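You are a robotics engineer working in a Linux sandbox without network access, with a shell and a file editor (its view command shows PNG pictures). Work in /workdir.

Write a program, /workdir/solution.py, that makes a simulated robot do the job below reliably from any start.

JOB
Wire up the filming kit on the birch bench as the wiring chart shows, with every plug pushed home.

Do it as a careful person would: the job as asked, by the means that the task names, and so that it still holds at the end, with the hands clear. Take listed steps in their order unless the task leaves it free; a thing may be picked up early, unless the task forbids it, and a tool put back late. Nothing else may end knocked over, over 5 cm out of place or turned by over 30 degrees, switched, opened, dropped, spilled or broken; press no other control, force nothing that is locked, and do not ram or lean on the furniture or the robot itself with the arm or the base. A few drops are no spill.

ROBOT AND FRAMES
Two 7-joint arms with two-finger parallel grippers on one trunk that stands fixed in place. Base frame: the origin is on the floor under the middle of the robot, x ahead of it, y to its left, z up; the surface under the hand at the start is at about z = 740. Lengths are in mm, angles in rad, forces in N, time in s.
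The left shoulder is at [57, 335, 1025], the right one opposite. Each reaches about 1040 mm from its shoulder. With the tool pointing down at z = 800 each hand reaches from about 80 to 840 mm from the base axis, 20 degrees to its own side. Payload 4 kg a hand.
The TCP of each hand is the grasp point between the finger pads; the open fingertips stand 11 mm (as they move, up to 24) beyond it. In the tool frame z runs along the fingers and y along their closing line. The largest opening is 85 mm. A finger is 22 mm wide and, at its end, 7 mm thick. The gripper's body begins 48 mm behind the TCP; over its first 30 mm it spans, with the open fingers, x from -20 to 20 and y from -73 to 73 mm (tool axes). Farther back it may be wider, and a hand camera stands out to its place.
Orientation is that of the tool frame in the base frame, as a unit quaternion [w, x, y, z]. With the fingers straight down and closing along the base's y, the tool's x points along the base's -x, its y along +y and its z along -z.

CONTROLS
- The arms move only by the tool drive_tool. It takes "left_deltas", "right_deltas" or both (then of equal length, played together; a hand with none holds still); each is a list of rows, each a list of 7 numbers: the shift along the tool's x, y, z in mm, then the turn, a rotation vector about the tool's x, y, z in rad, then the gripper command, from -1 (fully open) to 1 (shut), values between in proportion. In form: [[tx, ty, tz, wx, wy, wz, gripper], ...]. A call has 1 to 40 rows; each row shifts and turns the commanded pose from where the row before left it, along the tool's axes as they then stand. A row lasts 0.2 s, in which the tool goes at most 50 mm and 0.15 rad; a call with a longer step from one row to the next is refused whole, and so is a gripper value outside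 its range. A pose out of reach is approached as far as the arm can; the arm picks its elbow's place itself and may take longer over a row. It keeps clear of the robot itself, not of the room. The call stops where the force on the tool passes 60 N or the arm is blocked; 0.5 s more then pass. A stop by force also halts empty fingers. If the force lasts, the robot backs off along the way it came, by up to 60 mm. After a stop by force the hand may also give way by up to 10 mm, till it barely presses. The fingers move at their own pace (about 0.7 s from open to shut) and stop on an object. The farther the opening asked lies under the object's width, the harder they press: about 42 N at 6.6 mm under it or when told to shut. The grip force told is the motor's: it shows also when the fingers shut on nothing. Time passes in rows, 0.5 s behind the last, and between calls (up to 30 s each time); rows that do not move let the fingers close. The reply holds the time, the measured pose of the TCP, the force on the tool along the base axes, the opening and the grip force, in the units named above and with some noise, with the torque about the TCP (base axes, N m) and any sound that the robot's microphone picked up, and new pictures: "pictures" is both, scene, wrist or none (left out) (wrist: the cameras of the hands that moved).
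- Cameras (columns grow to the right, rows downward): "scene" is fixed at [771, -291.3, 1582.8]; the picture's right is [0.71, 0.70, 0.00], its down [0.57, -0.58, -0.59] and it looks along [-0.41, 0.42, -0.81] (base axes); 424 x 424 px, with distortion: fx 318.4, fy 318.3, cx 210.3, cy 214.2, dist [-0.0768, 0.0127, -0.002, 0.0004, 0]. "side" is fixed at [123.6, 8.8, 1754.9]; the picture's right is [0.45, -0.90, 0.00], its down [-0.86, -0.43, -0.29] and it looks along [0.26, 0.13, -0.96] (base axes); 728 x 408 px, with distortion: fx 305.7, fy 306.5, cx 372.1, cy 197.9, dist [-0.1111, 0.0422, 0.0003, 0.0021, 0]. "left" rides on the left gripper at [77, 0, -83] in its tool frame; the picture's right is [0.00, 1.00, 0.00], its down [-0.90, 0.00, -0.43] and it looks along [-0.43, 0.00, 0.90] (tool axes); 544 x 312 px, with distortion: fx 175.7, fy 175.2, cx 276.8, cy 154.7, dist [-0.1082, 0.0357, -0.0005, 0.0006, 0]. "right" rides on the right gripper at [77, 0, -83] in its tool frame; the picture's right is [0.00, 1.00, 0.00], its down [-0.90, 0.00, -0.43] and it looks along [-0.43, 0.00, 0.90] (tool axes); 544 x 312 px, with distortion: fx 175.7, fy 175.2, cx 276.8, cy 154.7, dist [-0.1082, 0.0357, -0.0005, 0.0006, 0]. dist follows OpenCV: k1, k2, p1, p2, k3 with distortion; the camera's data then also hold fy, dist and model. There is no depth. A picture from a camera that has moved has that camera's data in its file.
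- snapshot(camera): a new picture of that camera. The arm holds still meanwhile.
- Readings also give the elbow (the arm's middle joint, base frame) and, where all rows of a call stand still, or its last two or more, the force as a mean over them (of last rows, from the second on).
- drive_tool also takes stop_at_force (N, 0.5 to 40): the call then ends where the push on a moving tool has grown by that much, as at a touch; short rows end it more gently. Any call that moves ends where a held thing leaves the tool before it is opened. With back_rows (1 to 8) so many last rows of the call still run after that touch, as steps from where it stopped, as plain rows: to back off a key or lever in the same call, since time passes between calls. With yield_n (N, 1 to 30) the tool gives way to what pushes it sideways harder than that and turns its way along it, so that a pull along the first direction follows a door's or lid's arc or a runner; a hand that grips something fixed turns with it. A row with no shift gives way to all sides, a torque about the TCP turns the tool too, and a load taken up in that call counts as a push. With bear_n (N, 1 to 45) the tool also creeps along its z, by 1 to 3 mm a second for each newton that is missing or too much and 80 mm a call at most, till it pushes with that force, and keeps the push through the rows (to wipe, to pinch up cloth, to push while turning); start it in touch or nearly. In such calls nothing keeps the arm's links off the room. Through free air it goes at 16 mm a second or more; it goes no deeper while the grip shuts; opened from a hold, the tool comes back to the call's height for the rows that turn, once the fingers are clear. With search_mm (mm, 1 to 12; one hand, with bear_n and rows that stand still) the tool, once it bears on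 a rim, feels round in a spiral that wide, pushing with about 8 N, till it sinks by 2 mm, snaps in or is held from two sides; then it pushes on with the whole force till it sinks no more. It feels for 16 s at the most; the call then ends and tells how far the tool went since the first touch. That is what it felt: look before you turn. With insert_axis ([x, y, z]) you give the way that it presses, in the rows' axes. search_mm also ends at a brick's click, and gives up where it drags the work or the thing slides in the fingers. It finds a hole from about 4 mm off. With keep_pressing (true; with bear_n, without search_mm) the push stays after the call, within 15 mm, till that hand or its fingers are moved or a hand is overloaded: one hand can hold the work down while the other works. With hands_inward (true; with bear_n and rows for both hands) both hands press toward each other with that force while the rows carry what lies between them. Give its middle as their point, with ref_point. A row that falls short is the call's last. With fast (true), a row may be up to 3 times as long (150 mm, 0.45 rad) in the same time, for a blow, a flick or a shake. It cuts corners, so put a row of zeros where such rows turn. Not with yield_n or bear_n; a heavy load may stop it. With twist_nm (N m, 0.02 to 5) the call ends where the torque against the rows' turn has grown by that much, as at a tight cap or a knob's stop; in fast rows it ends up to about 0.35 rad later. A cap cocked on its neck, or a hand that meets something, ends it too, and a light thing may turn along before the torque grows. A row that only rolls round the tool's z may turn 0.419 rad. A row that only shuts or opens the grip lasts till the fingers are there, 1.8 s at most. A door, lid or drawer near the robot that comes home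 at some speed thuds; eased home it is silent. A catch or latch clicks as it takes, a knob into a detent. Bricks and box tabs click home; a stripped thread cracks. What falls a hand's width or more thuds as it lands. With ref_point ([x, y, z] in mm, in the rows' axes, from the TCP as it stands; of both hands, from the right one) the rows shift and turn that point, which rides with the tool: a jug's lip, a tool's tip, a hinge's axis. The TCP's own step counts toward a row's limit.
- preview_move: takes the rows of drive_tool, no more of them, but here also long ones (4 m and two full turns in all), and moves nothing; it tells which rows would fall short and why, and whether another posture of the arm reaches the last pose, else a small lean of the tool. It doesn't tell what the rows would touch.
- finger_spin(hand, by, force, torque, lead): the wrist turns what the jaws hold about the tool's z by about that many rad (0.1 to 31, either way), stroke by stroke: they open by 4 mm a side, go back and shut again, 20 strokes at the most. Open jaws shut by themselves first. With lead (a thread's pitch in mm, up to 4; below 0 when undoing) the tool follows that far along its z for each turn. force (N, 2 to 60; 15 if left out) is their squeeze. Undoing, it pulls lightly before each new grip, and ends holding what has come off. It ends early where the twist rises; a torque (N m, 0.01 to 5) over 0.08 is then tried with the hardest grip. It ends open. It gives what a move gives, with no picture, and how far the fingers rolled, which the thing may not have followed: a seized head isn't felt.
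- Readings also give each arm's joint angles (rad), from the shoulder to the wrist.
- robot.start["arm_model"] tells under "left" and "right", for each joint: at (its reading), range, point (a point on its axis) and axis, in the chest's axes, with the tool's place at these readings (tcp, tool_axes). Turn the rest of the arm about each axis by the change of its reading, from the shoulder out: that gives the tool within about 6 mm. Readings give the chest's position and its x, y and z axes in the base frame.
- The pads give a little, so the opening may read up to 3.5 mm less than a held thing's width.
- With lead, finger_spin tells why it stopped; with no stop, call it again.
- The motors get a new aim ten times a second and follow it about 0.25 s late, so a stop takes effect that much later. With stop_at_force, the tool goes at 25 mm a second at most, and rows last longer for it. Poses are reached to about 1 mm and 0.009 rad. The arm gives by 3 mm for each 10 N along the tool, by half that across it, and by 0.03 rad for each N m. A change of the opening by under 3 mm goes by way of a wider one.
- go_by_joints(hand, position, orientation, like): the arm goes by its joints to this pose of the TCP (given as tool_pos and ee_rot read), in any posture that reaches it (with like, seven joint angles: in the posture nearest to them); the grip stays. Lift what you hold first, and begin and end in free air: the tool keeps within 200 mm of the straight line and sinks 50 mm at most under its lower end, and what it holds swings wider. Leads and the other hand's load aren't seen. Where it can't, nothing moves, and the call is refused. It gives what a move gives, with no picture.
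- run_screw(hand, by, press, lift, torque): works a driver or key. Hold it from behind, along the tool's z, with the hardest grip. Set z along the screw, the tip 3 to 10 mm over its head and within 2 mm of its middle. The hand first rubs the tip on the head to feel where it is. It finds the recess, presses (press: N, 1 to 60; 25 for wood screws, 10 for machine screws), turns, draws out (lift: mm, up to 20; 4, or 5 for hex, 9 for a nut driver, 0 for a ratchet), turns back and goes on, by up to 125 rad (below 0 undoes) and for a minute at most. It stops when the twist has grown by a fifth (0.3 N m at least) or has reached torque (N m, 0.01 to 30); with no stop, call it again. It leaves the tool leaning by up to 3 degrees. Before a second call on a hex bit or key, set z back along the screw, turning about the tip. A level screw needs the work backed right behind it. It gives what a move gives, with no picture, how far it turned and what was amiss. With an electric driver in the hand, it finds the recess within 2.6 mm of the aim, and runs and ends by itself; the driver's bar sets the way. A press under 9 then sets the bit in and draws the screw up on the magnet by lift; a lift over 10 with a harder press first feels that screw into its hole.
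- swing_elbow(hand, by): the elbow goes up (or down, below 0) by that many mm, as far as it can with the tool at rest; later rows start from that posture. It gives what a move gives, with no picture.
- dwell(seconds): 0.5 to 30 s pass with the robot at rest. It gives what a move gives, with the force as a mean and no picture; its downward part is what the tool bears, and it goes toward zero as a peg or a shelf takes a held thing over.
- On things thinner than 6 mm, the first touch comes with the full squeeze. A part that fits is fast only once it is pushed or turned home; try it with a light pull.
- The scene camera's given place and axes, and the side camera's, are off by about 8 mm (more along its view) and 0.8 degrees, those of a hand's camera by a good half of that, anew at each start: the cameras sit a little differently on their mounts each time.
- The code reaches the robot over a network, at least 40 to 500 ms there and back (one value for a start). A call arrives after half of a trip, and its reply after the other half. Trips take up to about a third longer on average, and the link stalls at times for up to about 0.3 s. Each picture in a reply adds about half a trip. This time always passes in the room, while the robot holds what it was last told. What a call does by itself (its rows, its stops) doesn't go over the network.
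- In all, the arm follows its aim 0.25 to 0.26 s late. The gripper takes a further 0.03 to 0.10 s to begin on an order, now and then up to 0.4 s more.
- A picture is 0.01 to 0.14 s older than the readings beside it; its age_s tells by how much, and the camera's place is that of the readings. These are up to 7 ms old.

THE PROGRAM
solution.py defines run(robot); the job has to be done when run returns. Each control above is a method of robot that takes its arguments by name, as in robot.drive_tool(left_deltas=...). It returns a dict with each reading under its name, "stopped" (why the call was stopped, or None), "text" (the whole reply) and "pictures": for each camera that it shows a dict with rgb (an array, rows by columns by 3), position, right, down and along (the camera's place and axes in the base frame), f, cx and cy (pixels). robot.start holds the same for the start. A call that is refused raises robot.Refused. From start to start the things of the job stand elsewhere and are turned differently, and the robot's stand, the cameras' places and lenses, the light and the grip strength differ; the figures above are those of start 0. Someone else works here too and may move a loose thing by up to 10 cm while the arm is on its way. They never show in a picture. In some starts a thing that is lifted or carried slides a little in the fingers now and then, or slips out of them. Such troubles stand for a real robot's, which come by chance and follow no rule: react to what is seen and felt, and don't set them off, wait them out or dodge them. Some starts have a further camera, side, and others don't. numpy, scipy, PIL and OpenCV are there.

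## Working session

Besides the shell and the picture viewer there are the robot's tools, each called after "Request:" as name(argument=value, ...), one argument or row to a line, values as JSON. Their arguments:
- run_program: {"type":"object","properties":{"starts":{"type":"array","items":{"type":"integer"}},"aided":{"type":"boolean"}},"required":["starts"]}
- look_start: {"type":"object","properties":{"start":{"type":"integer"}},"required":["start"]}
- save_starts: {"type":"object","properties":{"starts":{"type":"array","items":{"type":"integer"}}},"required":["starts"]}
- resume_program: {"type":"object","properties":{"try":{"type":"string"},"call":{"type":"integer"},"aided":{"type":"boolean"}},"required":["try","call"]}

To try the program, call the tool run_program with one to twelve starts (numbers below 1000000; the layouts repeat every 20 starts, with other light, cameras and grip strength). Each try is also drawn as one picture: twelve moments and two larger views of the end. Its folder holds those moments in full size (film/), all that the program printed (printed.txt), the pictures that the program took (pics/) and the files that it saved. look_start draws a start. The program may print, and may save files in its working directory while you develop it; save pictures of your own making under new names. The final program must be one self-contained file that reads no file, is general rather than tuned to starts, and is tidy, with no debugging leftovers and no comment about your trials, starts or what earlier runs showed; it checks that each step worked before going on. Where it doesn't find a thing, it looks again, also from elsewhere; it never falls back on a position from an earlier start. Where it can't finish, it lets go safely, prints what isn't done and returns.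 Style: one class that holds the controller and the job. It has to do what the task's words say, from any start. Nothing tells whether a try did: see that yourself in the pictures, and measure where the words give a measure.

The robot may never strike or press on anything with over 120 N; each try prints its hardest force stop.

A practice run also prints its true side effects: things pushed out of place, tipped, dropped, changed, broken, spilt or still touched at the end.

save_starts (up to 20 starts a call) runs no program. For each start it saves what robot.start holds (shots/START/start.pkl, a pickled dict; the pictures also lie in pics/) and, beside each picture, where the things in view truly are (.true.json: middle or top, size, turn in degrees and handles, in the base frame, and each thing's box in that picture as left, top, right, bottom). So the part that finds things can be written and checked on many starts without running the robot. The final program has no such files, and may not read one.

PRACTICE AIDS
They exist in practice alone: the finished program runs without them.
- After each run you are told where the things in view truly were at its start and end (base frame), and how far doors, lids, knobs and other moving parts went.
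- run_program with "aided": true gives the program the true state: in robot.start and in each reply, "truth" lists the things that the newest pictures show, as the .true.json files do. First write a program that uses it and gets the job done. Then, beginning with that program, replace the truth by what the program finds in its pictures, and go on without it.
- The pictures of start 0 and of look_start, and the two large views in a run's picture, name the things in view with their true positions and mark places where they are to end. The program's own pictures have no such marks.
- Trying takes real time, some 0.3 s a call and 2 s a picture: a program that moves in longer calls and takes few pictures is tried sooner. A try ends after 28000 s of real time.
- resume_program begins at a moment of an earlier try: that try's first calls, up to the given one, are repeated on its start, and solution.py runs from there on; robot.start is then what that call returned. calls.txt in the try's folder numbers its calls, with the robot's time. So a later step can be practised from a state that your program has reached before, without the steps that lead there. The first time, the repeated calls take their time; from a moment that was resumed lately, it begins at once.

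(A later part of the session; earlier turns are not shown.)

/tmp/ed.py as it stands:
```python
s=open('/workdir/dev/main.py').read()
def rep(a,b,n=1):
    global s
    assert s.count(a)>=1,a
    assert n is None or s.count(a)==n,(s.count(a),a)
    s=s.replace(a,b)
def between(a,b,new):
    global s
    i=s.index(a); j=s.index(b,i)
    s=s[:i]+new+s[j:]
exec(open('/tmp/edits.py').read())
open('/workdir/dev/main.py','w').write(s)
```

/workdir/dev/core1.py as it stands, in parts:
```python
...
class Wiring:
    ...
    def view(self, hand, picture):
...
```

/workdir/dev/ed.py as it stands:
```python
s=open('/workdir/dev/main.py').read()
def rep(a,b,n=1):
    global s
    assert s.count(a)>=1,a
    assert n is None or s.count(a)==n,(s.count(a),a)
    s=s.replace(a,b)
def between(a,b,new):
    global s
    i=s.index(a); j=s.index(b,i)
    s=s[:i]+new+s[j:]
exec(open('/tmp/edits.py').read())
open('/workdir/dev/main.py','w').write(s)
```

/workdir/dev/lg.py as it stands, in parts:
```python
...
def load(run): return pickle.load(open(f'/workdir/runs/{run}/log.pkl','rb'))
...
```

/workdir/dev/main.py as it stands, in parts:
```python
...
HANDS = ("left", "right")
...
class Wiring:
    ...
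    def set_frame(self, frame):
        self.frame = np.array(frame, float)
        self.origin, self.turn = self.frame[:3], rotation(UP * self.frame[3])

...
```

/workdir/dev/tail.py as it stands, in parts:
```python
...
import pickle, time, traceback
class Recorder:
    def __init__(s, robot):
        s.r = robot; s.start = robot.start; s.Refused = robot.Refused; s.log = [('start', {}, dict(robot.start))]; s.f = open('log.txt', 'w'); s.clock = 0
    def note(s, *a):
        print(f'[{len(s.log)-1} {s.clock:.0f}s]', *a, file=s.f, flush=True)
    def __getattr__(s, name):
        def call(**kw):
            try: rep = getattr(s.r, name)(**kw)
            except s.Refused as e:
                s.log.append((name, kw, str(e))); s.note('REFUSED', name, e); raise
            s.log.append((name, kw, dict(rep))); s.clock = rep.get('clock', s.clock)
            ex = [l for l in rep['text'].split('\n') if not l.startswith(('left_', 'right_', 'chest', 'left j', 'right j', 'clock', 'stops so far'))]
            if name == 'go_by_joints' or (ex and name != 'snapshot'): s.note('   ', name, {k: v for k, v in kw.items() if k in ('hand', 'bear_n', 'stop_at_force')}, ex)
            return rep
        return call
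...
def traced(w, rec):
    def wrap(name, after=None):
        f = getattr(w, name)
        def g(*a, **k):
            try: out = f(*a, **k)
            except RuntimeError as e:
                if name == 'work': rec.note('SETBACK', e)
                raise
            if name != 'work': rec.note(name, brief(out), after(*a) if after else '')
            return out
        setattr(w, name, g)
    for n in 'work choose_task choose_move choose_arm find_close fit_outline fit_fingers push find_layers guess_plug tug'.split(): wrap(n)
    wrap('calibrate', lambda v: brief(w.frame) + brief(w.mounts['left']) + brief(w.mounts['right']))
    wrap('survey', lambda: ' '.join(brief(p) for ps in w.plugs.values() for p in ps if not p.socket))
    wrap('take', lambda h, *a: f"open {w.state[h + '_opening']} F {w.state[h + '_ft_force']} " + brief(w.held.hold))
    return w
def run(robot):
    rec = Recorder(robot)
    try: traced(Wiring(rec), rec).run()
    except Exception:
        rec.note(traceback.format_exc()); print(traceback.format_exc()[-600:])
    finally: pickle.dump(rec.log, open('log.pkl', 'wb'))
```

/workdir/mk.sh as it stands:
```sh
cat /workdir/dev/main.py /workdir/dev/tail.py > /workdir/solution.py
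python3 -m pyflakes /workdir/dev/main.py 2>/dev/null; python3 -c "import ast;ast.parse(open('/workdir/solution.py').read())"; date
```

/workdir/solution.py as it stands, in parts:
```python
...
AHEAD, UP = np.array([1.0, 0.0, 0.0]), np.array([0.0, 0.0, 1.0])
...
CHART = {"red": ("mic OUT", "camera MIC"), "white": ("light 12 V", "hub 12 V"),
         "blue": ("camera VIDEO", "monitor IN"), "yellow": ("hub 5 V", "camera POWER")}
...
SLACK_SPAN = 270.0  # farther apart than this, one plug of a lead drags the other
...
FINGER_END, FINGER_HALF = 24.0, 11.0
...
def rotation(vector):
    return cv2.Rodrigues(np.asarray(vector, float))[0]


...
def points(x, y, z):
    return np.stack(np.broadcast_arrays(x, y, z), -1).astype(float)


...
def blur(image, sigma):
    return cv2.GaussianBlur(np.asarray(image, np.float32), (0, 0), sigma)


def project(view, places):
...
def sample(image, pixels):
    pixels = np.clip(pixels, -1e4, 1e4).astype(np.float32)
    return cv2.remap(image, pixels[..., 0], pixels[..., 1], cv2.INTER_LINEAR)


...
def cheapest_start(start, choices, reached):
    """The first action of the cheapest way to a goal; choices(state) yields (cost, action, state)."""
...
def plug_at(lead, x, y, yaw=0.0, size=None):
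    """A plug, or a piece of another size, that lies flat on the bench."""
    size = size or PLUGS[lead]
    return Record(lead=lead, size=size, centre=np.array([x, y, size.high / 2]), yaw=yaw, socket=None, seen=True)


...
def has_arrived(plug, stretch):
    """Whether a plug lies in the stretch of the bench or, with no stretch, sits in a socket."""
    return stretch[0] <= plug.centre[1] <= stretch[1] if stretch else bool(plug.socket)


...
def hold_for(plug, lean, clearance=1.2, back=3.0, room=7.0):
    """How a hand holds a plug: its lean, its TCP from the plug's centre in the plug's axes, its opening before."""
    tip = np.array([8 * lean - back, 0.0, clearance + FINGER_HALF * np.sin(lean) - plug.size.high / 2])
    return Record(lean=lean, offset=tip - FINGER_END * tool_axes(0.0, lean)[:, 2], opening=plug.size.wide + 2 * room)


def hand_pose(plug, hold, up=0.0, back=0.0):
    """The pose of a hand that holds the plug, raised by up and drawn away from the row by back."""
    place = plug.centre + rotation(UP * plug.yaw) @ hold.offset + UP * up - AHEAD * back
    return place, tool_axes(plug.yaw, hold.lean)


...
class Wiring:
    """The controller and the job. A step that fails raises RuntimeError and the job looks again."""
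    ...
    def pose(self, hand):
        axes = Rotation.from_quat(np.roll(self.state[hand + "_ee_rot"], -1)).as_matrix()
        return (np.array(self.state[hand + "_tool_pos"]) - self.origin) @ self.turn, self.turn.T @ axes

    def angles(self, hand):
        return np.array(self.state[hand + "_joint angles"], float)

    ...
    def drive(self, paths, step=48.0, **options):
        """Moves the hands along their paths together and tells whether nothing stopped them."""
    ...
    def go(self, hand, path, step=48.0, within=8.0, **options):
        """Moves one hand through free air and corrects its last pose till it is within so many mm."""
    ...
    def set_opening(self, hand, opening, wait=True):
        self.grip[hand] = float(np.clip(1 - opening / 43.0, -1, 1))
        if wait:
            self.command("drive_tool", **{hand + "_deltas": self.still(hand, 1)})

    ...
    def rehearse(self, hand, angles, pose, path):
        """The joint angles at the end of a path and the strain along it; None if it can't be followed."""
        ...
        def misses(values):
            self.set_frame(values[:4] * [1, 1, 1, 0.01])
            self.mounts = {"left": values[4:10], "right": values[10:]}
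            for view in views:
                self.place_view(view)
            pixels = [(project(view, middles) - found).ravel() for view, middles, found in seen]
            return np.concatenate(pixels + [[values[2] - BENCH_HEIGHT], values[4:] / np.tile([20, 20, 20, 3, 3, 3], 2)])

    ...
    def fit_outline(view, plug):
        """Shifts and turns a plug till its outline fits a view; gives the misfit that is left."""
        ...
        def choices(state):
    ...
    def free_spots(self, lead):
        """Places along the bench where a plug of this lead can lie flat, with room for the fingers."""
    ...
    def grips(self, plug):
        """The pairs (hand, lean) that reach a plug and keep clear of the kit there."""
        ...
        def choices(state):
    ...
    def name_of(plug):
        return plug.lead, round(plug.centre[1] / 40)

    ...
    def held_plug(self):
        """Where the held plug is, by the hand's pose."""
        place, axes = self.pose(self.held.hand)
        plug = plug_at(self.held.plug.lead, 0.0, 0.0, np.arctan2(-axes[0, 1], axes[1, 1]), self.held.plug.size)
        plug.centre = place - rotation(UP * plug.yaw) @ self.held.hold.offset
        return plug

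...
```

View /workdir/v/a.png

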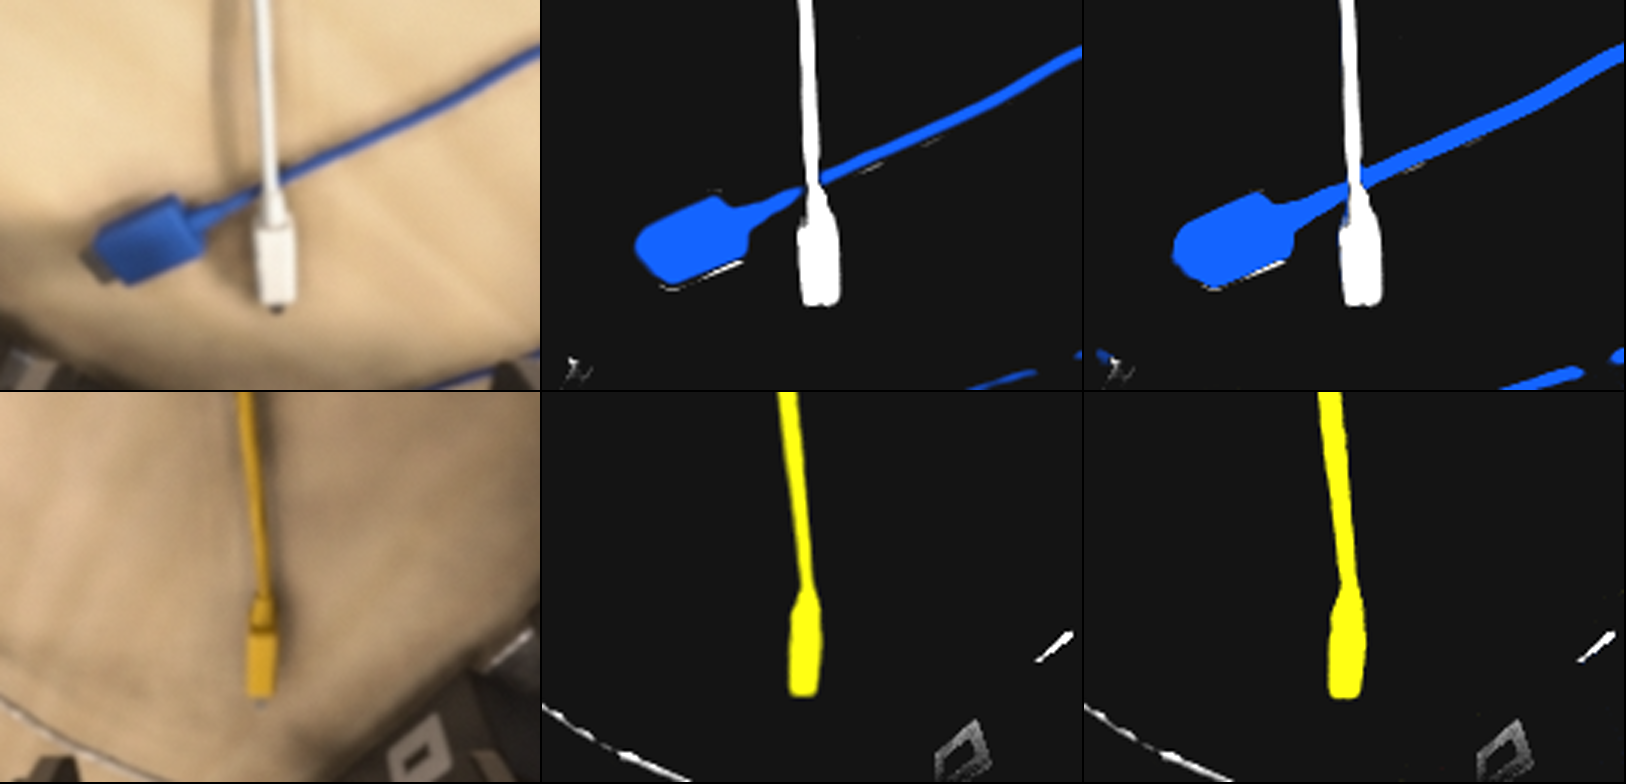

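```bash
cd /workdir && cat > /tmp/edits.py <<'E'
rep('''        clear = (below < 0) | (aside < 35) | (aside > 95 + 1.4 * below)
''','''        clear = ((below < 0) | (aside < 35) | (aside > 95 + 1.4 * below)) & (pixels[..., 1] > 2)
''')
rep('''        if self.fit_outline(view, found) > 0.3:
            raise RuntimeError(f"the {plug.lead} plug is not clearly seen")
''','''        guesses = [found]
        if not plug.socket and found.size.wide > found.size.high + 3:
            upright = Record(wide=found.size.high, high=found.size.wide, nose=found.size.nose)
            guesses.append(plug_at(plug.lead, *found.centre[:2], found.yaw, upright))
        misfit, found = min(((self.fit_outline(view, guess), guess) for guess in guesses), key=lambda fit: fit[0])
        if misfit > 0.3:
            raise RuntimeError(f"the {plug.lead} plug is not clearly seen")
''')
rep('''"""The plug as a close view shows it."""''','''"""The plug as a close view shows it: flat or standing on its narrow side."""''')
rep('self.twists, self.waits, self.misses = Counter(), Counter(), Counter()','self.waits, self.tips, self.misses = Counter(), Counter(), Counter()')
between('''        def choices(state):
            at, twists''','''        return move and''','''        def choices(at):
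            for end, start in enumerate(at):
                other = at[1 - end]
                for goal in range(len(plugs), len(places)):
                    common = grips[start] & grips[goal]
                    if places[start].socket or goal in at or not common or (start, goal) in barred:
                        continue
                    apart = tails[goal] - tails[other]
                    cost = 1 + min(lean for _, lean in common) + np.linalg.norm(tails[goal] - tails[start]) / 2000
                    cost += max(np.linalg.norm(apart) - SLACK_SPAN, 0) / 20 + max(65 - abs(apart[1]), 0) / 15
                    cost += 5.0 * (apart[1] * (tails[start] - tails[other])[1] < 0)
                    cost += 2.0 * bool(places[goal].socket) * cramped[start] + 0.4 * cramped[other]
                    yield cost, (start, goal), (goal, other) if end == 0 else (other, goal)

        move = cheapest_start((0, 1), choices, lambda at: all(has_arrived(places[k], stretch) for k in at))
''')
rep('''        grips = [self.grips(place) for place in places]
''','''        grips = [self.grips(place) for place in places]
        cramped = [not place.socket and place.centre[0] > -26 for place in places]
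''')
rep('''        for other in self.plugs[plug.lead]:
            self.twists[plug.lead] += (goal.centre[1] - other.centre[1]) * (plug.centre[1] - other.centre[1]) < 0
''','')
rep('''        self.misses[self.name_of(plug)] -= 1
''','''        self.misses[self.name_of(plug)] -= 1
        if self.held.plug.size is not plug.size:
            return self.tip_over()
''')
rep('own = blur(self.maps[plug.lead], 0.8) > 0.45','own = blur(self.maps[plug.lead], 0.8) > 0.3')
rep('if len(near) > 20:','if len(near) > 25:')
rep('spread[1] > 15 * spread[0]','spread[1] > 8 * spread[0]')
between('''        colours = np.maximum.reduce(list(view.colours.values()))''','''            hold = hold_for(plug, lean, 5.0''','''        leads = np.max([(view.colours if lead == plug.lead else view.cables)[lead] for lead in CHART], 0)
        options = []
        for back, room in product((3.0, 0.0, 6.0, 9.0), (7.0, 4.0)):
            along, out = np.mgrid[-FINGER_HALF - 2:FINGER_HALF + 2.1, 2.5:room + 10.1]
            tips = np.concatenate([points(along + 8 * lean - back, side * (out + plug.size.wide / 2), up - plug.size.high / 2)
                                   for side, up in product((1, -1), (2.0, 9.0))]) @ rotation(UP * plug.yaw).T + plug.centre
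            covered = 0.0 if plug.socket else sample(leads, project(view, tips)).clip(0.4).mean() - 0.4
''')
rep('''            hold = hold_for(plug, lean, 5.0 if covered > 0.006 else 1.2, back, room)
''','''            hold = hold_for(plug, lean, 5.0 if covered > 0.006 or plug.size.high > 15 else 1.2, back, room)
''')
rep('options.append((20 * covered','options.append((40 * covered')
rep('''    def push(self''','''    def nearest_spot(self):
        """The free spot nearest to the held plug that its hand can reach."""
        plug = self.held_plug()
        spots = [spot.centre for spot in self.free_spots(plug.lead) if (self.held.hand, self.held.hold.lean) in self.grips(spot)]
        x, y, _ = min(spots or [plug.centre * [0, 1, 0] - 85 * AHEAD], key=lambda spot: np.linalg.norm(spot - plug.centre))
        return plug_at(plug.lead, x, y, 0.0, plug.size)

    def tip_over(self):
        """Lays flat a plug that was standing on its narrow side: leans it far over and draws the fingers off."""
        hand, hold, plug, spot = self.held.hand, self.held.hold, self.held_plug(), self.nearest_spot()
        place, axes = hand_pose(spot, hold)
        self.tips[plug.lead] += 1
        for side in (1, -1):
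            roll = rotation(AHEAD * 0.8 * side * (-1) ** self.tips[plug.lead])
            low = spot.centre + UP * 4 + roll @ (place - spot.centre)
            path = [hand_pose(plug, hold, 40), hand_pose(spot, hold, 40), (low + UP * 30, roll @ axes), (low, roll @ axes)]
            if self.rehearse(hand, self.angles(hand), self.pose(hand), path):
                self.go(hand, path[:-1], step=20.0)
                self.drive({hand: path[-1:]}, step=4.0, stop_at_force=4.0)
                self.set_opening(hand, plug.size.wide + 6)
                self.held = None
                self.go(hand, [(low - 25 * roll @ axes[:, 2], roll @ axes), (place + UP * 70, axes)], step=8.0)
                return
        raise RuntimeError(f"the {plug.lead} plug could not be tipped over")

    def push(self''')
between('''            spots = [spot for spot in self.free_spots(plug.lead) if (hand, hold.lean)''','''            self.drive({hand: [hand_pose(plug, hold, max''','''            spot = self.nearest_spot()
''')
E
python3 dev/ed.py; python3 - <<'E'
t=open('/workdir/dev/tail.py').read()
t=t.replace("guess_plug tug'","guess_plug tug tip_over nearest_spot'")
t=t.replace("""    try: traced(Wiring(rec), rec).run()
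""","""    try:
        if 'arm_model' not in rec.start: rec.start = dict(rec.start, arm_model=pickle.load(open('/workdir/shots/0/start.pkl', 'rb'))['arm_model'])
        w = Wiring(rec); w.filled = set(PRESET); w.home = set(PRESET)
        if PRESET: rec.note('resumed', list(robot.start))
        traced(w, rec).run()
""").replace("class Recorder:","PRESET = []\nclass Recorder:")
open('/workdir/dev/tail.py','w').write(t)
E
sh mk.sh; sed -i 's/^PRESET = \[\]/PRESET = ["light 12 V","hub 12 V","camera VIDEO","monitor IN","camera POWER"]/' solution.py; sed -n '205,214p' runs/012_start21/calls.txt | cut -c1-150; grep -n "48[0-9]\.[0-9]" runs/012_start21/calls.txt | cut -c1-120
```

```text
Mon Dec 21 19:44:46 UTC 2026
205 403.3 s drive_tool
206 404.2 s drive_tool
207 406.2 s drive_tool
208 408.9 s drive_tool
209 408.9 s snapshot
210 409.1 s snapshot
211 412.1 s drive_tool
212 417.1 s go_by_joints
213 418.6 s drive_tool
214 418.7 s snapshot
248:248 484.3 s go_by_joints
249:249 486.6 s drive_tool
250:250 486.6 s snapshot
251:251 486.8 s snapshot
```

Request:
resume_program(
  try="012_start21",
  call=249,
)

```text
start 21: the program ran to its end; ended at 539 s after 12 calls; force stops 0; side effects: none; picture: runs/013_start21/film.png
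truly, at the start (base frame, mm): red lead middle [246.0, 267.0, 741.0]; red plug middle [373.0, 289.0, 746.0], turned -106.0 degrees; red plug middle [342.0, 181.0, 746.0], turned -106.0 degrees; white lead middle [421.0, 7.0, 744.0]; white plug middle [547.0, 21.0, 748.0], turned -110.0 degrees; white plug middle [509.0, -85.0, 746.0], turned -110.0 degrees; blue lead middle [307.0, -165.0, 743.0]; blue plug middle [414.0, -98.0, 746.0], turned -84.0 degrees; blue plug middle [425.0, -210.0, 746.0], turned -84.0 degrees; yellow lead middle [396.0, -388.0, 742.0]; yellow plug middle [488.0, -300.0, 745.0], turned -73.0 degrees; yellow plug middle [521.0, -407.0, 745.0], turned -73.0 degrees; wiring chart middle [841.0, 6.0, 978.0], turned -91.0 degrees
truly, at the end (base frame, mm): red lead middle [368.0, 363.0, 743.0]; red plug middle [484.0, 404.0, 746.0], turned -92.0 degrees; red plug middle [485.0, 330.0, 746.0], turned -85.0 degrees; white lead middle [409.0, -244.0, 751.0]; white plug middle [484.0, -323.0, 746.0], turned 68.0 degrees; white plug middle [549.0, -223.0, 770.0], turned 90.0 degrees; blue lead middle [437.0, 187.0, 769.0]; blue plug middle [548.0, 139.0, 770.0], turned 89.0 degrees; blue plug middle [549.0, 233.0, 771.0], turned -90.0 degrees; yellow lead middle [436.0, 6.0, 750.0]; yellow plug middle [472.0, -95.0, 745.0], turned -168.0 degrees; yellow plug middle [549.0, 12.0, 771.0], turned -90.0 degrees; wiring chart middle [841.0, 6.0, 978.0], turned -91.0 degrees
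Setback: the row of sockets was not found.
Traceback (most recent call last):
  File "solution.py", line 1100, in run
    traced(w, rec).run()
    ~~~~~~~~~~~~~~~~~~^^
  File "solution.py", line 1031, in run
    if self.work():
       ~~~~~~~~~^^
  File "solution.py", line 1082, in g
    try: out = f(*a, **k)
               ~^^^^^^^^^
  File "solution.py", line 1016, in work
    self.measure_row()
    ~~~~~~~~~~~~~~~~^^
  File "solution.py", line 505, in measure_row
    views = self.find_row()
  File "solution.py", line 489, in find_row
    usual = next(self.postures(hand, pose, [0.8]))
StopIteration
```

```bash
cd /workdir && cut -c1-400 runs/013_start21/log.txt | head -30; tail -14 runs/013_start21/calls.txt; ls runs/013_start21/pics
```

```text
[0 0s] resumed ['stopped', 'text', 'clock', 'left_tool_pos', 'left_ee_rot', 'left_ft_force', 'left_wrist_torque', 'left_opening', 'left_grip_force', 'left_joint angles', 'left_elbow', 'right_tool_pos', 'right_ee_rot', 'right_ft_force', 'right_wrist_torque', 'right_opening', 'right_grip_force', 'right_joint angles', 'right_elbow', "left joints allow a turn about the tool's z of", 'chest position', 
[3 519s] calibrate (5 5) [566.43, -325.72, 740.01, 0.0][-1.56, -1.58, -1.43, 0.12, -0.25, 0.4][1.57, -0.1, 3.27, -0.0, -0.1, -0.49]
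[3 519s] calibrate (5 5) [566.43, -325.73, 740.01, 0.0][-1.56, -1.58, -1.43, 0.12, -0.25, 0.4][1.57, -0.09, 3.26, -0.0, -0.1, -0.49]
[6 526s] calibrate (6 6) [565.6, -325.14, 740.0, 0.0][-0.97, -1.5, -1.52, 0.13, -0.36, 0.51][0.97, 0.04, 3.09, -0.01, 0.22, -0.38]
[6 526s] calibrate (6 6) [565.6, -325.14, 740.0, 0.0][-0.97, -1.5, -1.52, 0.13, -0.36, 0.51][0.97, 0.04, 3.09, -0.01, 0.22, -0.38]
[9 532s] calibrate (4 5) [565.79, -325.59, 740.01, 0.0][-2.11, -1.37, -1.74, 0.13, -0.07, 0.58][2.11, -0.11, 3.38, -0.04, -0.11, -0.4]
[9 532s] calibrate (4 5) [565.79, -325.59, 740.01, 0.0][-2.11, -1.37, -1.74, 0.13, -0.07, 0.58][2.11, -0.11, 3.38, -0.04, -0.11, -0.4]
[12 539s] calibrate (6 6) [566.16, -325.61, 740.01, 0.0][-1.02, -1.69, -1.27, 0.12, -0.39, 0.44][1.02, -0.02, 3.1, 0.01, 0.17, -0.46]
[12 539s] calibrate (6 6) [566.16, -325.61, 740.01, 0.0][-1.02, -1.69, -1.27, 0.12, -0.39, 0.44][1.02, -0.02, 3.1, 0.01, 0.17, -0.46]
[12 539s] SETBACK the row of sockets was not found
[12 539s] Traceback (most recent call last):
  File "solution.py", line 1100, in run
    traced(w, rec).run()
    ~~~~~~~~~~~~~~~~~~^^
  File "solution.py", line 1031, in run
    if self.work():
       ~~~~~~~~~^^
  File "solution.py", line 1082, in g
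    try: out = f(*a, **k)
               ~^^^^^^^^^
  File "solution.py", line 1016, in work
    self.measure_row()
    ~~~~~~~~~~~~~~~~^^
  File "solution.py", line 505, in measure_row
    views = self.find_row()
  File "solution.py", line 489, in find_row
    usual = next(self.postures(hand, pose, [0.8]))
StopIteration

248 515.5 s go_by_joints
249 517.9 s drive_tool
250 519.2 s drive_tool
251 519.3 s snapshot
252 519.4 s snapshot
253 525.8 s drive_tool
254 525.8 s snapshot
255 525.9 s snapshot
256 532.4 s drive_tool
257 532.5 s snapshot
258 532.6 s snapshot
259 538.6 s drive_tool
260 538.6 s snapshot
261 538.7 s snapshot
289_left.json
289_left.png
290_right.json
290_right.png
292_left.json
292_left.png
293_right.json
293_right.png
295_left.json
295_left.png
296_right.json
296_right.png
299_left.json
299_left.png
300_right.json
300_right.png
```

View /workdir/runs/013_start21/film.png

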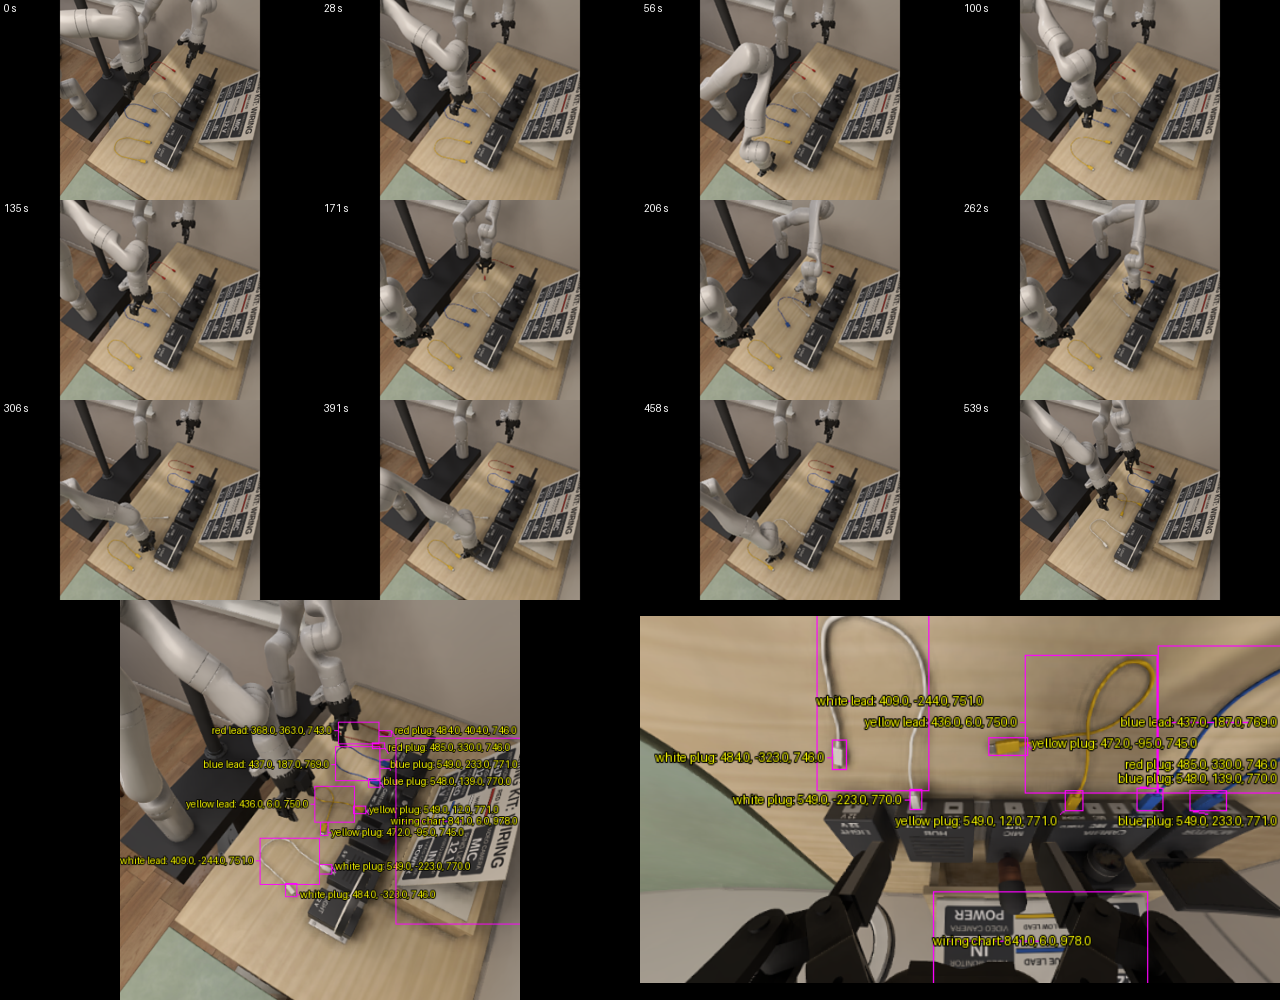

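```bash
cd /workdir && cat > /tmp/edits.py <<'E'
rep('''    def find_row(self):
''','''    def forget_row(self):
        """Makes the base frame the working frame, with the cameras where they are told to be."""
        self.set_frame([0.0, 0.0, 0.0, 0.0])
        self.mounts = {hand: np.zeros(6) for hand in HANDS}
        self.wall = np.inf

    def find_row(self):
        self.forget_row()
''')
rep('''            self.set_frame([0.0, 0.0, 0.0, 0.0])
            self.mounts = {hand: np.zeros(6) for hand in HANDS}
            self.drive''','''            self.forget_row()
            self.drive''')
rep('''        self.mounts = {hand: np.zeros(6) for hand in HANDS}
        self.set_frame([0.0, 0.0, 0.0, 0.0])
        self.wall = np.inf
        self.wood''','''        self.forget_row()
        self.wood''')
E
python3 dev/ed.py; sh mk.sh
```

```text
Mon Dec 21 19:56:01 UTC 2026
```

Request:
run_program(
  starts=[21,24,22,23,25,28],
)

```text
start 21: the program ran to its end; ended at 822 s after 479 calls; force stops 0; side effects: none; picture: runs/014_start21/film.png
truly, at the start (base frame, mm): red lead middle [246.0, 267.0, 741.0]; red plug middle [373.0, 289.0, 746.0], turned -106.0 degrees; red plug middle [342.0, 181.0, 746.0], turned -106.0 degrees; white lead middle [421.0, 7.0, 744.0]; white plug middle [547.0, 21.0, 748.0], turned -110.0 degrees; white plug middle [509.0, -85.0, 746.0], turned -110.0 degrees; blue lead middle [307.0, -165.0, 743.0]; blue plug middle [414.0, -98.0, 746.0], turned -84.0 degrees; blue plug middle [425.0, -210.0, 746.0], turned -84.0 degrees; yellow lead middle [396.0, -388.0, 742.0]; yellow plug middle [488.0, -300.0, 745.0], turned -73.0 degrees; yellow plug middle [521.0, -407.0, 745.0], turned -73.0 degrees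; wiring chart middle [841.0, 6.0, 978.0], turned -91.0 degrees
truly, at the end (base frame, mm): red lead middle [437.0, -12.0, 756.0]; red plug middle [552.0, 54.0, 770.0], turned -90.0 degrees; red plug middle [552.0, -75.0, 770.0], turned -90.0 degrees; white lead middle [437.0, -274.0, 756.0]; white plug middle [550.0, -223.0, 771.0], turned -90.0 degrees; white plug middle [550.0, -325.0, 770.0], turned -90.0 degrees; blue lead middle [437.0, 183.0, 757.0]; blue plug middle [549.0, 233.0, 771.0], turned -90.0 degrees; blue plug middle [549.0, 138.0, 771.0], turned -90.0 degrees; yellow lead middle [441.0, -78.0, 755.0]; yellow plug middle [549.0, 12.0, 770.0], turned -90.0 degrees; yellow plug middle [549.0, -167.0, 770.0], turned -91.0 degrees; wiring chart middle [841.0, 6.0, 978.0], turned -91.0 degrees
All four leads are plugged in as the chart shows.

start 24: the program ran to its end; ended at 1203 s after 635 calls; force stops 0; side effects: none; picture: runs/014_start24/film.png
truly, at the start (base frame, mm): red lead middle [361.0, 234.0, 743.0]; red plug middle [489.0, 239.0, 746.0], turned -113.0 degrees; red plug middle [445.0, 136.0, 746.0], turned -113.0 degrees; white lead middle [247.0, 77.0, 743.0]; white plug middle [370.0, 108.0, 746.0], turned -102.0 degrees; white plug middle [347.0, -1.0, 746.0], turned -102.0 degrees; blue lead middle [372.0, -23.0, 743.0]; blue plug middle [498.0, -19.0, 746.0], turned -115.0 degrees; blue plug middle [453.0, -120.0, 746.0], turned -114.0 degrees; yellow lead middle [273.0, -257.0, 742.0]; yellow plug middle [398.0, -234.0, 745.0], turned -106.0 degrees; yellow plug middle [367.0, -342.0, 745.0], turned -106.0 degrees; wiring chart middle [787.0, 27.0, 978.0], turned -88.0 degrees
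truly, at the end (base frame, mm): red lead middle [387.0, -14.0, 753.0]; red plug middle [501.0, 54.0, 770.0], turned -90.0 degrees; red plug middle [502.0, -75.0, 770.0], turned -90.0 degrees; white lead middle [387.0, -274.0, 755.0]; white plug middle [499.0, -223.0, 771.0], turned -90.0 degrees; white plug middle [500.0, -325.0, 770.0], turned -89.0 degrees; blue lead middle [387.0, 185.0, 756.0]; blue plug middle [499.0, 233.0, 770.0], turned -90.0 degrees; blue plug middle [499.0, 138.0, 771.0], turned -90.0 degrees; yellow lead middle [391.0, -78.0, 758.0]; yellow plug middle [499.0, 12.0, 771.0], turned -90.0 degrees; yellow plug middle [499.0, -167.0, 770.0], turned -90.0 degrees; wiring chart middle [787.0, 27.0, 978.0], turned -88.0 degrees
Setback: the right hand fell short.
Setback: the right hand fell short.
Setback: the right hand fell short.
Setback: the right hand fell short.
Setback: the left hand fell short.
Setback: something is in the way beside the blue lead.
All four leads are plugged in as the chart shows.

start 22: the program ran to its end; ended at 1027 s after 503 calls; force stops 0; side effects: none; picture: runs/014_start22/film.png
truly, at the start (base frame, mm): red lead middle [489.0, 268.0, 743.0]; red plug middle [615.0, 297.0, 746.0], turned -103.0 degrees; red plug middle [590.0, 187.0, 746.0], turned -103.0 degrees; white lead middle [443.0, 127.0, 743.0]; white plug middle [567.0, 104.0, 746.0], turned -127.0 degrees; white plug middle [500.0, 14.0, 746.0], turned -127.0 degrees; blue lead middle [471.0, -82.0, 743.0]; blue plug middle [593.0, -47.0, 746.0], turned -100.0 degrees; blue plug middle [573.0, -157.0, 746.0], turned -100.0 degrees; yellow lead middle [444.0, -243.0, 742.0]; yellow plug middle [570.0, -230.0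, 745.0], turned -111.0 degrees; yellow plug middle [531.0, -335.0, 745.0], turned -111.0 degrees
truly, at the end (base frame, mm): red lead middle [538.0, -13.0, 755.0]; red plug middle [652.0, 54.0, 770.0], turned -90.0 degrees; red plug middle [652.0, -75.0, 770.0], turned -90.0 degrees; white lead middle [537.0, -274.0, 755.0]; white plug middle [649.0, -223.0, 770.0], turned -90.0 degrees; white plug middle [649.0, -325.0, 770.0], turned -90.0 degrees; blue lead middle [551.0, 198.0, 757.0]; blue plug middle [649.0, 138.0, 771.0], turned -91.0 degrees; blue plug middle [649.0, 233.0, 771.0], turned -88.0 degrees; yellow lead middle [541.0, -77.0, 758.0]; yellow plug middle [649.0, 12.0, 771.0], turned -90.0 degrees; yellow plug middle [649.0, -167.0, 771.0], turned -90.0 degrees; wiring chart middle [934.0, 20.0, 978.0], turned -90.0 degrees
Setback: the left hand was stopped on its way.
All four leads are plugged in as the chart shows.

start 23: the program ran to its end; ended at 958 s after 446 calls; force stops 0; side effects: none; picture: runs/014_start23/film.png
truly, at the start (base frame, mm): red lead middle [388.0, 306.0, 740.0]; red plug middle [501.0, 368.0, 746.0], turned -87.0 degrees; red plug middle [507.0, 256.0, 746.0], turned -87.0 degrees; white lead middle [534.0, 69.0, 743.0]; white plug middle [646.0, 123.0, 746.0], turned -89.0 degrees; white plug middle [649.0, 11.0, 746.0], turned -89.0 degrees; blue lead middle [550.0, -17.0, 744.0]; blue plug middle [647.0, 65.0, 746.0], turned -76.0 degrees; blue plug middle [673.0, -44.0, 746.0], turned -77.0 degrees; yellow lead middle [554.0, -284.0, 742.0]; yellow plug middle [628.0, -182.0, 745.0], turned -62.0 degrees; yellow plug middle [681.0, -281.0, 745.0], turned -62.0 degrees
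truly, at the end (base frame, mm): red lead middle [587.0, 88.0, 756.0]; red plug middle [702.0, 154.0, 770.0], turned -90.0 degrees; red plug middle [702.0, 25.0, 770.0], turned -90.0 degrees; white lead middle [587.0, -175.0, 756.0]; white plug middle [699.0, -123.0, 771.0], turned -90.0 degrees; white plug middle [700.0, -225.0, 770.0], turned -90.0 degrees; blue lead middle [587.0, 282.0, 757.0]; blue plug middle [699.0, 333.0, 771.0], turned -90.0 degrees; blue plug middle [699.0, 238.0, 771.0], turned -90.0 degrees; yellow lead middle [591.0, 22.0, 756.0]; yellow plug middle [699.0, 112.0, 770.0], turned -89.0 degrees; yellow plug middle [699.0, -67.0, 770.0], turned -91.0 degrees; wiring chart middle [994.0, 125.0, 978.0], turned -90.0 degrees
All four leads are plugged in as the chart shows.

start 25: the program ran to its end; ended at 1082 s after 459 calls; force stops 0; side effects: none; picture: runs/014_start25/film.png
truly, at the start (base frame, mm): red lead middle [347.0, 231.0, 743.0]; red plug middle [474.0, 254.0, 746.0], turned -105.0 degrees; red plug middle [444.0, 146.0, 746.0], turned -105.0 degrees; white lead middle [278.0, -122.0, 743.0]; white plug middle [379.0, -62.0, 746.0], turned -93.0 degrees; white plug middle [404.0, -174.0, 746.0], turned -87.0 degrees; blue lead middle [294.0, -124.0, 745.0]; blue plug middle [420.0, -132.0, 746.0], turned -122.0 degrees; blue plug middle [364.0, -230.0, 746.0], turned -117.0 degrees; yellow lead middle [316.0, -365.0, 742.0]; yellow plug middle [439.0, -335.0, 745.0], turned -102.0 degrees; yellow plug middle [415.0, -445.0, 745.0], turned -102.0 degrees; wiring chart middle [790.0, -31.0, 978.0], turned -89.0 degrees
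truly, at the end (base frame, mm): red lead middle [388.0, -62.0, 755.0]; red plug middle [502.0, 4.0, 770.0], turned -90.0 degrees; red plug middle [502.0, -125.0, 770.0], turned -90.0 degrees; white lead middle [387.0, -325.0, 756.0]; white plug middle [499.0, -273.0, 771.0], turned -90.0 degrees; white plug middle [500.0, -375.0, 770.0], turned -90.0 degrees; blue lead middle [387.0, 133.0, 757.0]; blue plug middle [499.0, 183.0, 771.0], turned -90.0 degrees; blue plug middle [499.0, 88.0, 771.0], turned -90.0 degrees; yellow lead middle [391.0, -128.0, 755.0]; yellow plug middle [499.0, -38.0, 770.0], turned -89.0 degrees; yellow plug middle [499.0, -217.0, 770.0], turned -91.0 degrees; wiring chart middle [790.0, -31.0, 978.0], turned -89.0 degrees
All four leads are plugged in as the chart shows.

start 28: the program ran to its end; ended at 1334 s after 665 calls; force stops 0; side effects: none; picture: runs/014_start28/film.png
truly, at the start (base frame, mm): red lead middle [450.0, 278.0, 743.0]; red plug middle [579.0, 282.0, 746.0], turned -114.0 degrees; red plug middle [533.0, 180.0, 746.0], turned -114.0 degrees; white lead middle [401.0, 52.0, 743.0]; white plug middle [523.0, 87.0, 746.0], turned -101.0 degrees; white plug middle [503.0, -25.0, 746.0], turned -100.0 degrees; blue lead middle [494.0, -46.0, 743.0]; blue plug middle [621.0, -50.0, 746.0], turned -118.0 degrees; blue plug middle [568.0, -149.0, 746.0], turned -118.0 degrees; yellow lead middle [437.0, -322.0, 742.0]; yellow plug middle [547.0, -260.0, 745.0], turned -86.0 degrees; yellow plug middle [554.0, -371.0, 745.0], turned -86.0 degrees
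truly, at the end (base frame, mm): red lead middle [538.0, -13.0, 752.0]; red plug middle [652.0, 54.0, 770.0], turned -90.0 degrees; red plug middle [652.0, -75.0, 770.0], turned -90.0 degrees; white lead middle [541.0, -292.0, 756.0]; white plug middle [650.0, -223.0, 770.0], turned -90.0 degrees; white plug middle [650.0, -325.0, 770.0], turned -90.0 degrees; blue lead middle [537.0, 187.0, 756.0]; blue plug middle [649.0, 233.0, 771.0], turned -90.0 degrees; blue plug middle [649.0, 138.0, 770.0], turned -90.0 degrees; yellow lead middle [541.0, -77.0, 756.0]; yellow plug middle [649.0, 12.0, 770.0], turned -90.0 degrees; yellow plug middle [650.0, -167.0, 770.0], turned -90.0 degrees; wiring chart middle [933.0, 13.0, 978.0], turned -91.0 degrees
All four leads are plugged in as the chart shows.
```

```bash
cd /workdir; cat > dev/sm.py <<'E'
import sys,re
for run in sys.argv[1:]:
    out=[];mv=None;n=0
    for l in open(f'/workdir/runs/{run}/log.txt'):
        m=re.match(r'\[(\d+) (\d+)s\] +(\S+) ?(.*)',l)
        if not m: out.append(l.strip()); continue
        k,t,w,r=m.groups()
        if w=='choose_task': out.append('\n  '+r.strip()+':')
        elif w=='find_layers' and 'set()' not in r: out.append('\n  L'+r.strip().replace("'",''))
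        elif w=='choose_move' and '<' in r:
            p=re.findall(r'<\w+ (\S+),(\S+) (\S+)d',r); mv=f"{float(p[0][0]):.0f},{float(p[0][1]):.0f}/{p[0][2]}>{float(p[1][0]):.0f},{float(p[1][1]):.0f}"
        elif w=='choose_arm':
            if r.startswith('None'): out.append('x')
            else: out.append(f"[{mv or 'cable'} {r[1]}{re.search(r'lean=0(\S+)',r)[1]}{'' if 'None' in r else 'J'}]"); mv=None; n+=1
        elif w=='SETBACK': out.append(f'!!{k}:{r}')
        elif w in('tug','tip_over','guess_plug','REFUSED'): out.append(f'{w.upper()}@{k}')
        elif w=='push' and r.startswith('(False'): out.append('p2')
        elif 'heard' in l and 'snap' not in l: out.append(f"{k}:{re.search(r'heard[^\x27]*',l)[0]}")
    print(run,n,'moves',' '.join(out))
E
python3 dev/sm.py 014_start24 014_start22 014_start28 014_start25
```

```text
014_start24 37 moves 
  (yellow (-180 -55)): [-148,-16/-20>-85,-145 r.00J] [-111,81/40>-85,-70 r.00J] 
  (white None): [-166,326/-10>-120,180 l.00] [-140,424/40>-60,255 l.00] [-117,182/-10>-15,0 r.15J] [-62,243/30>-15,102 l.15] 
  (blue (0 130)): [cable l.00] TUG@145 [-80,340/-10>-85,280 l.00] [-62,204/0>-85,30 l.30] [cable l.00] TUG@194 [cable l.00] TUG@208 [cable l.00] TUG@225 [cable l.00] TUG@240 [cable l.00] TUG@257 [cable r.00J] TUG@275 [-184,152/40>-120,130 l.00] [-118,130/0>-85,55 l.15] 
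  (red None): [-26,566/-20>-120,555 r.30] !!317:the right hand fell short 
  (red None): [-26,566/-20>-120,555 r.30] !!325:the right hand fell short 
  (red None): [cable r.30] !!333:the right hand fell short 
  (red None): [-21,564/-20>-120,555 r.30J] !!349:the right hand fell short 
  (red None): [cable r.00] TUG@367 [-26,566/-10>-85,505 r.15] [-130,426/-20>-15,250 r.15] [-80,500/40>-15,379 l.15] p2 
  (yellow None): [-82,-70/-10>-85,180 r.00J] [-80,182/20>-160,205 l.00] [-120,-54/-40>-160,130 l.45] [-158,207/10>-15,337 l.15] [-146,124/-50>-15,158 l.15] 
  (blue None): [-82,54/-10>-85,455 r.00J] [-140,105/-70>-60,405 r.00] [-82,456/10>-15,559 r.15] [-51,402/-10>-15,463 l.15] !!582:the left hand fell short 
  (blue None): [-51,402/-10>-15,463 l.15] !!595:something is in the way beside the blue lead 
  (blue None): [cable r.00] TUG@613 [-171,380/-50>-15,463 r.15]
014_start22 28 moves 
  (yellow (-180 -55)): [-134,-9/-20>-85,-145 r.00] [-90,86/40>-85,-70 r.00] 
  (white None): [-164,342/-30>-160,255 l.00] [-96,418/10>-85,330 l.00] [-156,256/-10>-85,105 l.30] [-81,327/30>-85,230 l.00] [-80,104/-20>-15,0 r.15] [-76,231/30>-15,102 r.15] 
  (blue (0 130)): [-88,168/-10>-85,30 r.00] [cable l.00] TUG@182 [cable l.00] TUG@197 [cable l.00] TUG@213 [cable l.00] TUG@230 [cable l.00] TUG@246 [cable r.00] TUG@261 [-183,142/40>-120,130 r.00] [-118,130/0>-85,55 r.00] 
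  (red None): [-76,514/-10>-85,380 l.00] [-46,618/30>-85,505 l.00] [-80,380/-20>-15,250 l.15] p2 [-78,502/40>-15,379 l.15] p2 
  (yellow None): [-82,-70/-10>-85,205 r.00] [-108,-75/-60>-15,158 r.15J] [-81,212/0>-15,337 l.15] 
  (blue None): [-82,56/-10>-85,455 r.00J] [-140,106/-70>-15,559 l.15J] [-76,472/-70>-15,463 l.30J] !!474:the left hand was stopped on its way 
  (blue None): [-66,484/-70>-15,463 l.30J]
014_start28 39 moves 
  (yellow (-180 -55)): [-111,-46/0>-85,-170 r.00J] [-112,60/40>-85,-70 r.00] 
  (white None): [-162,303/-10>-160,155 l.00] REFUSED@68 [-141,400/40>-85,230 l.00] [-152,153/-20>-15,0 r.15J] [-78,225/30>-15,102 r.15] 
  (blue (0 130)): [-96,176/-30>-85,30 r.00J] [cable l.00] TUG@157 [cable l.00] TUG@174 [cable l.00] TUG@189 [cable l.00] TUG@206 [cable l.00] TUG@222 [cable r.00] TUG@236 [-178,176/50>-120,130 r.00] [-120,130/0>-85,55 r.00] 
  (red None): [-134,507/-20>-85,405 l.00] [-84,603/30>-85,505 l.00] [-82,406/-10>-15,250 l.15] p2 [-80,502/40>-15,379 l.15] 
  (yellow None): [-82,-171/-20>-85,-120 r.00] [-86,-69/-10>-85,180 r.00] [-81,180/20>-160,205 l.15] [-112,-56/-40>-120,130 r.00] [-154,208/20>-15,337 l.15] [-110,129/-40>-15,158 l.45] 
  (blue None): [-81,56/-10>-120,130 r.00] [-117,2/0>-85,55 r.00] 460:heard: pop [-118,132/0>-85,455 l.15] [-130,110/-70>-60,405 r.00J] [-84,454/0>-15,559 l.15] [-52,405/-10>-15,463 l.15] 
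  (white None): [cable l.15] TUG@548 [cable l.30] TUG@563 [-104,2/-40>-15,0 r.15J] [cable l.15] p2 [cable l.15] p2 [cable r.15] p2 [cable r.15] p2 [cable l.15] p2
014_start25 23 moves 
  L{(blue, white)} 
  (red (635 770)): [-40,632/-10>-85,755 l.00J] [-70,525/-30>-85,655 l.00] 
  L{(blue, white)} 
  (blue None): [-93,243/-30>-85,380 l.00] [-146,147/-40>-60,305 l.00] [-84,378/10>-15,559 l.15] [-60,310/-20>-15,463 l.15] 
  (yellow (-180 -55)): [-99,-69/-10>-85,-170 r.00J] [-72,33/30>-85,-70 r.00J] 
  (white None): [-129,363/20>-85,255 l.00] [-110,201/0>-15,0 r.15J] [-76,249/40>-15,102 l.30] REFUSED@231 
  (yellow None): [-80,-170/-10>-85,-120 r.00J] [-82,-70/-10>-85,155 r.00J] [-82,-111/-50>-85,30 r.00J] [-80,154/20>-85,230 l.00] [-81,36/-20>-15,158 l.30] REFUSED@326 [-82,230/10>-15,337 l.15] 
  (red None): [-82,657/10>-85,505 l.00] [-80,753/40>-85,605 l.00] [-81,506/-20>-85,355 l.00] [-80,604/40>-85,505 l.00] [-81,354/-30>-15,250 l.15] [-76,501/30>-15,379 l.15] p2
```

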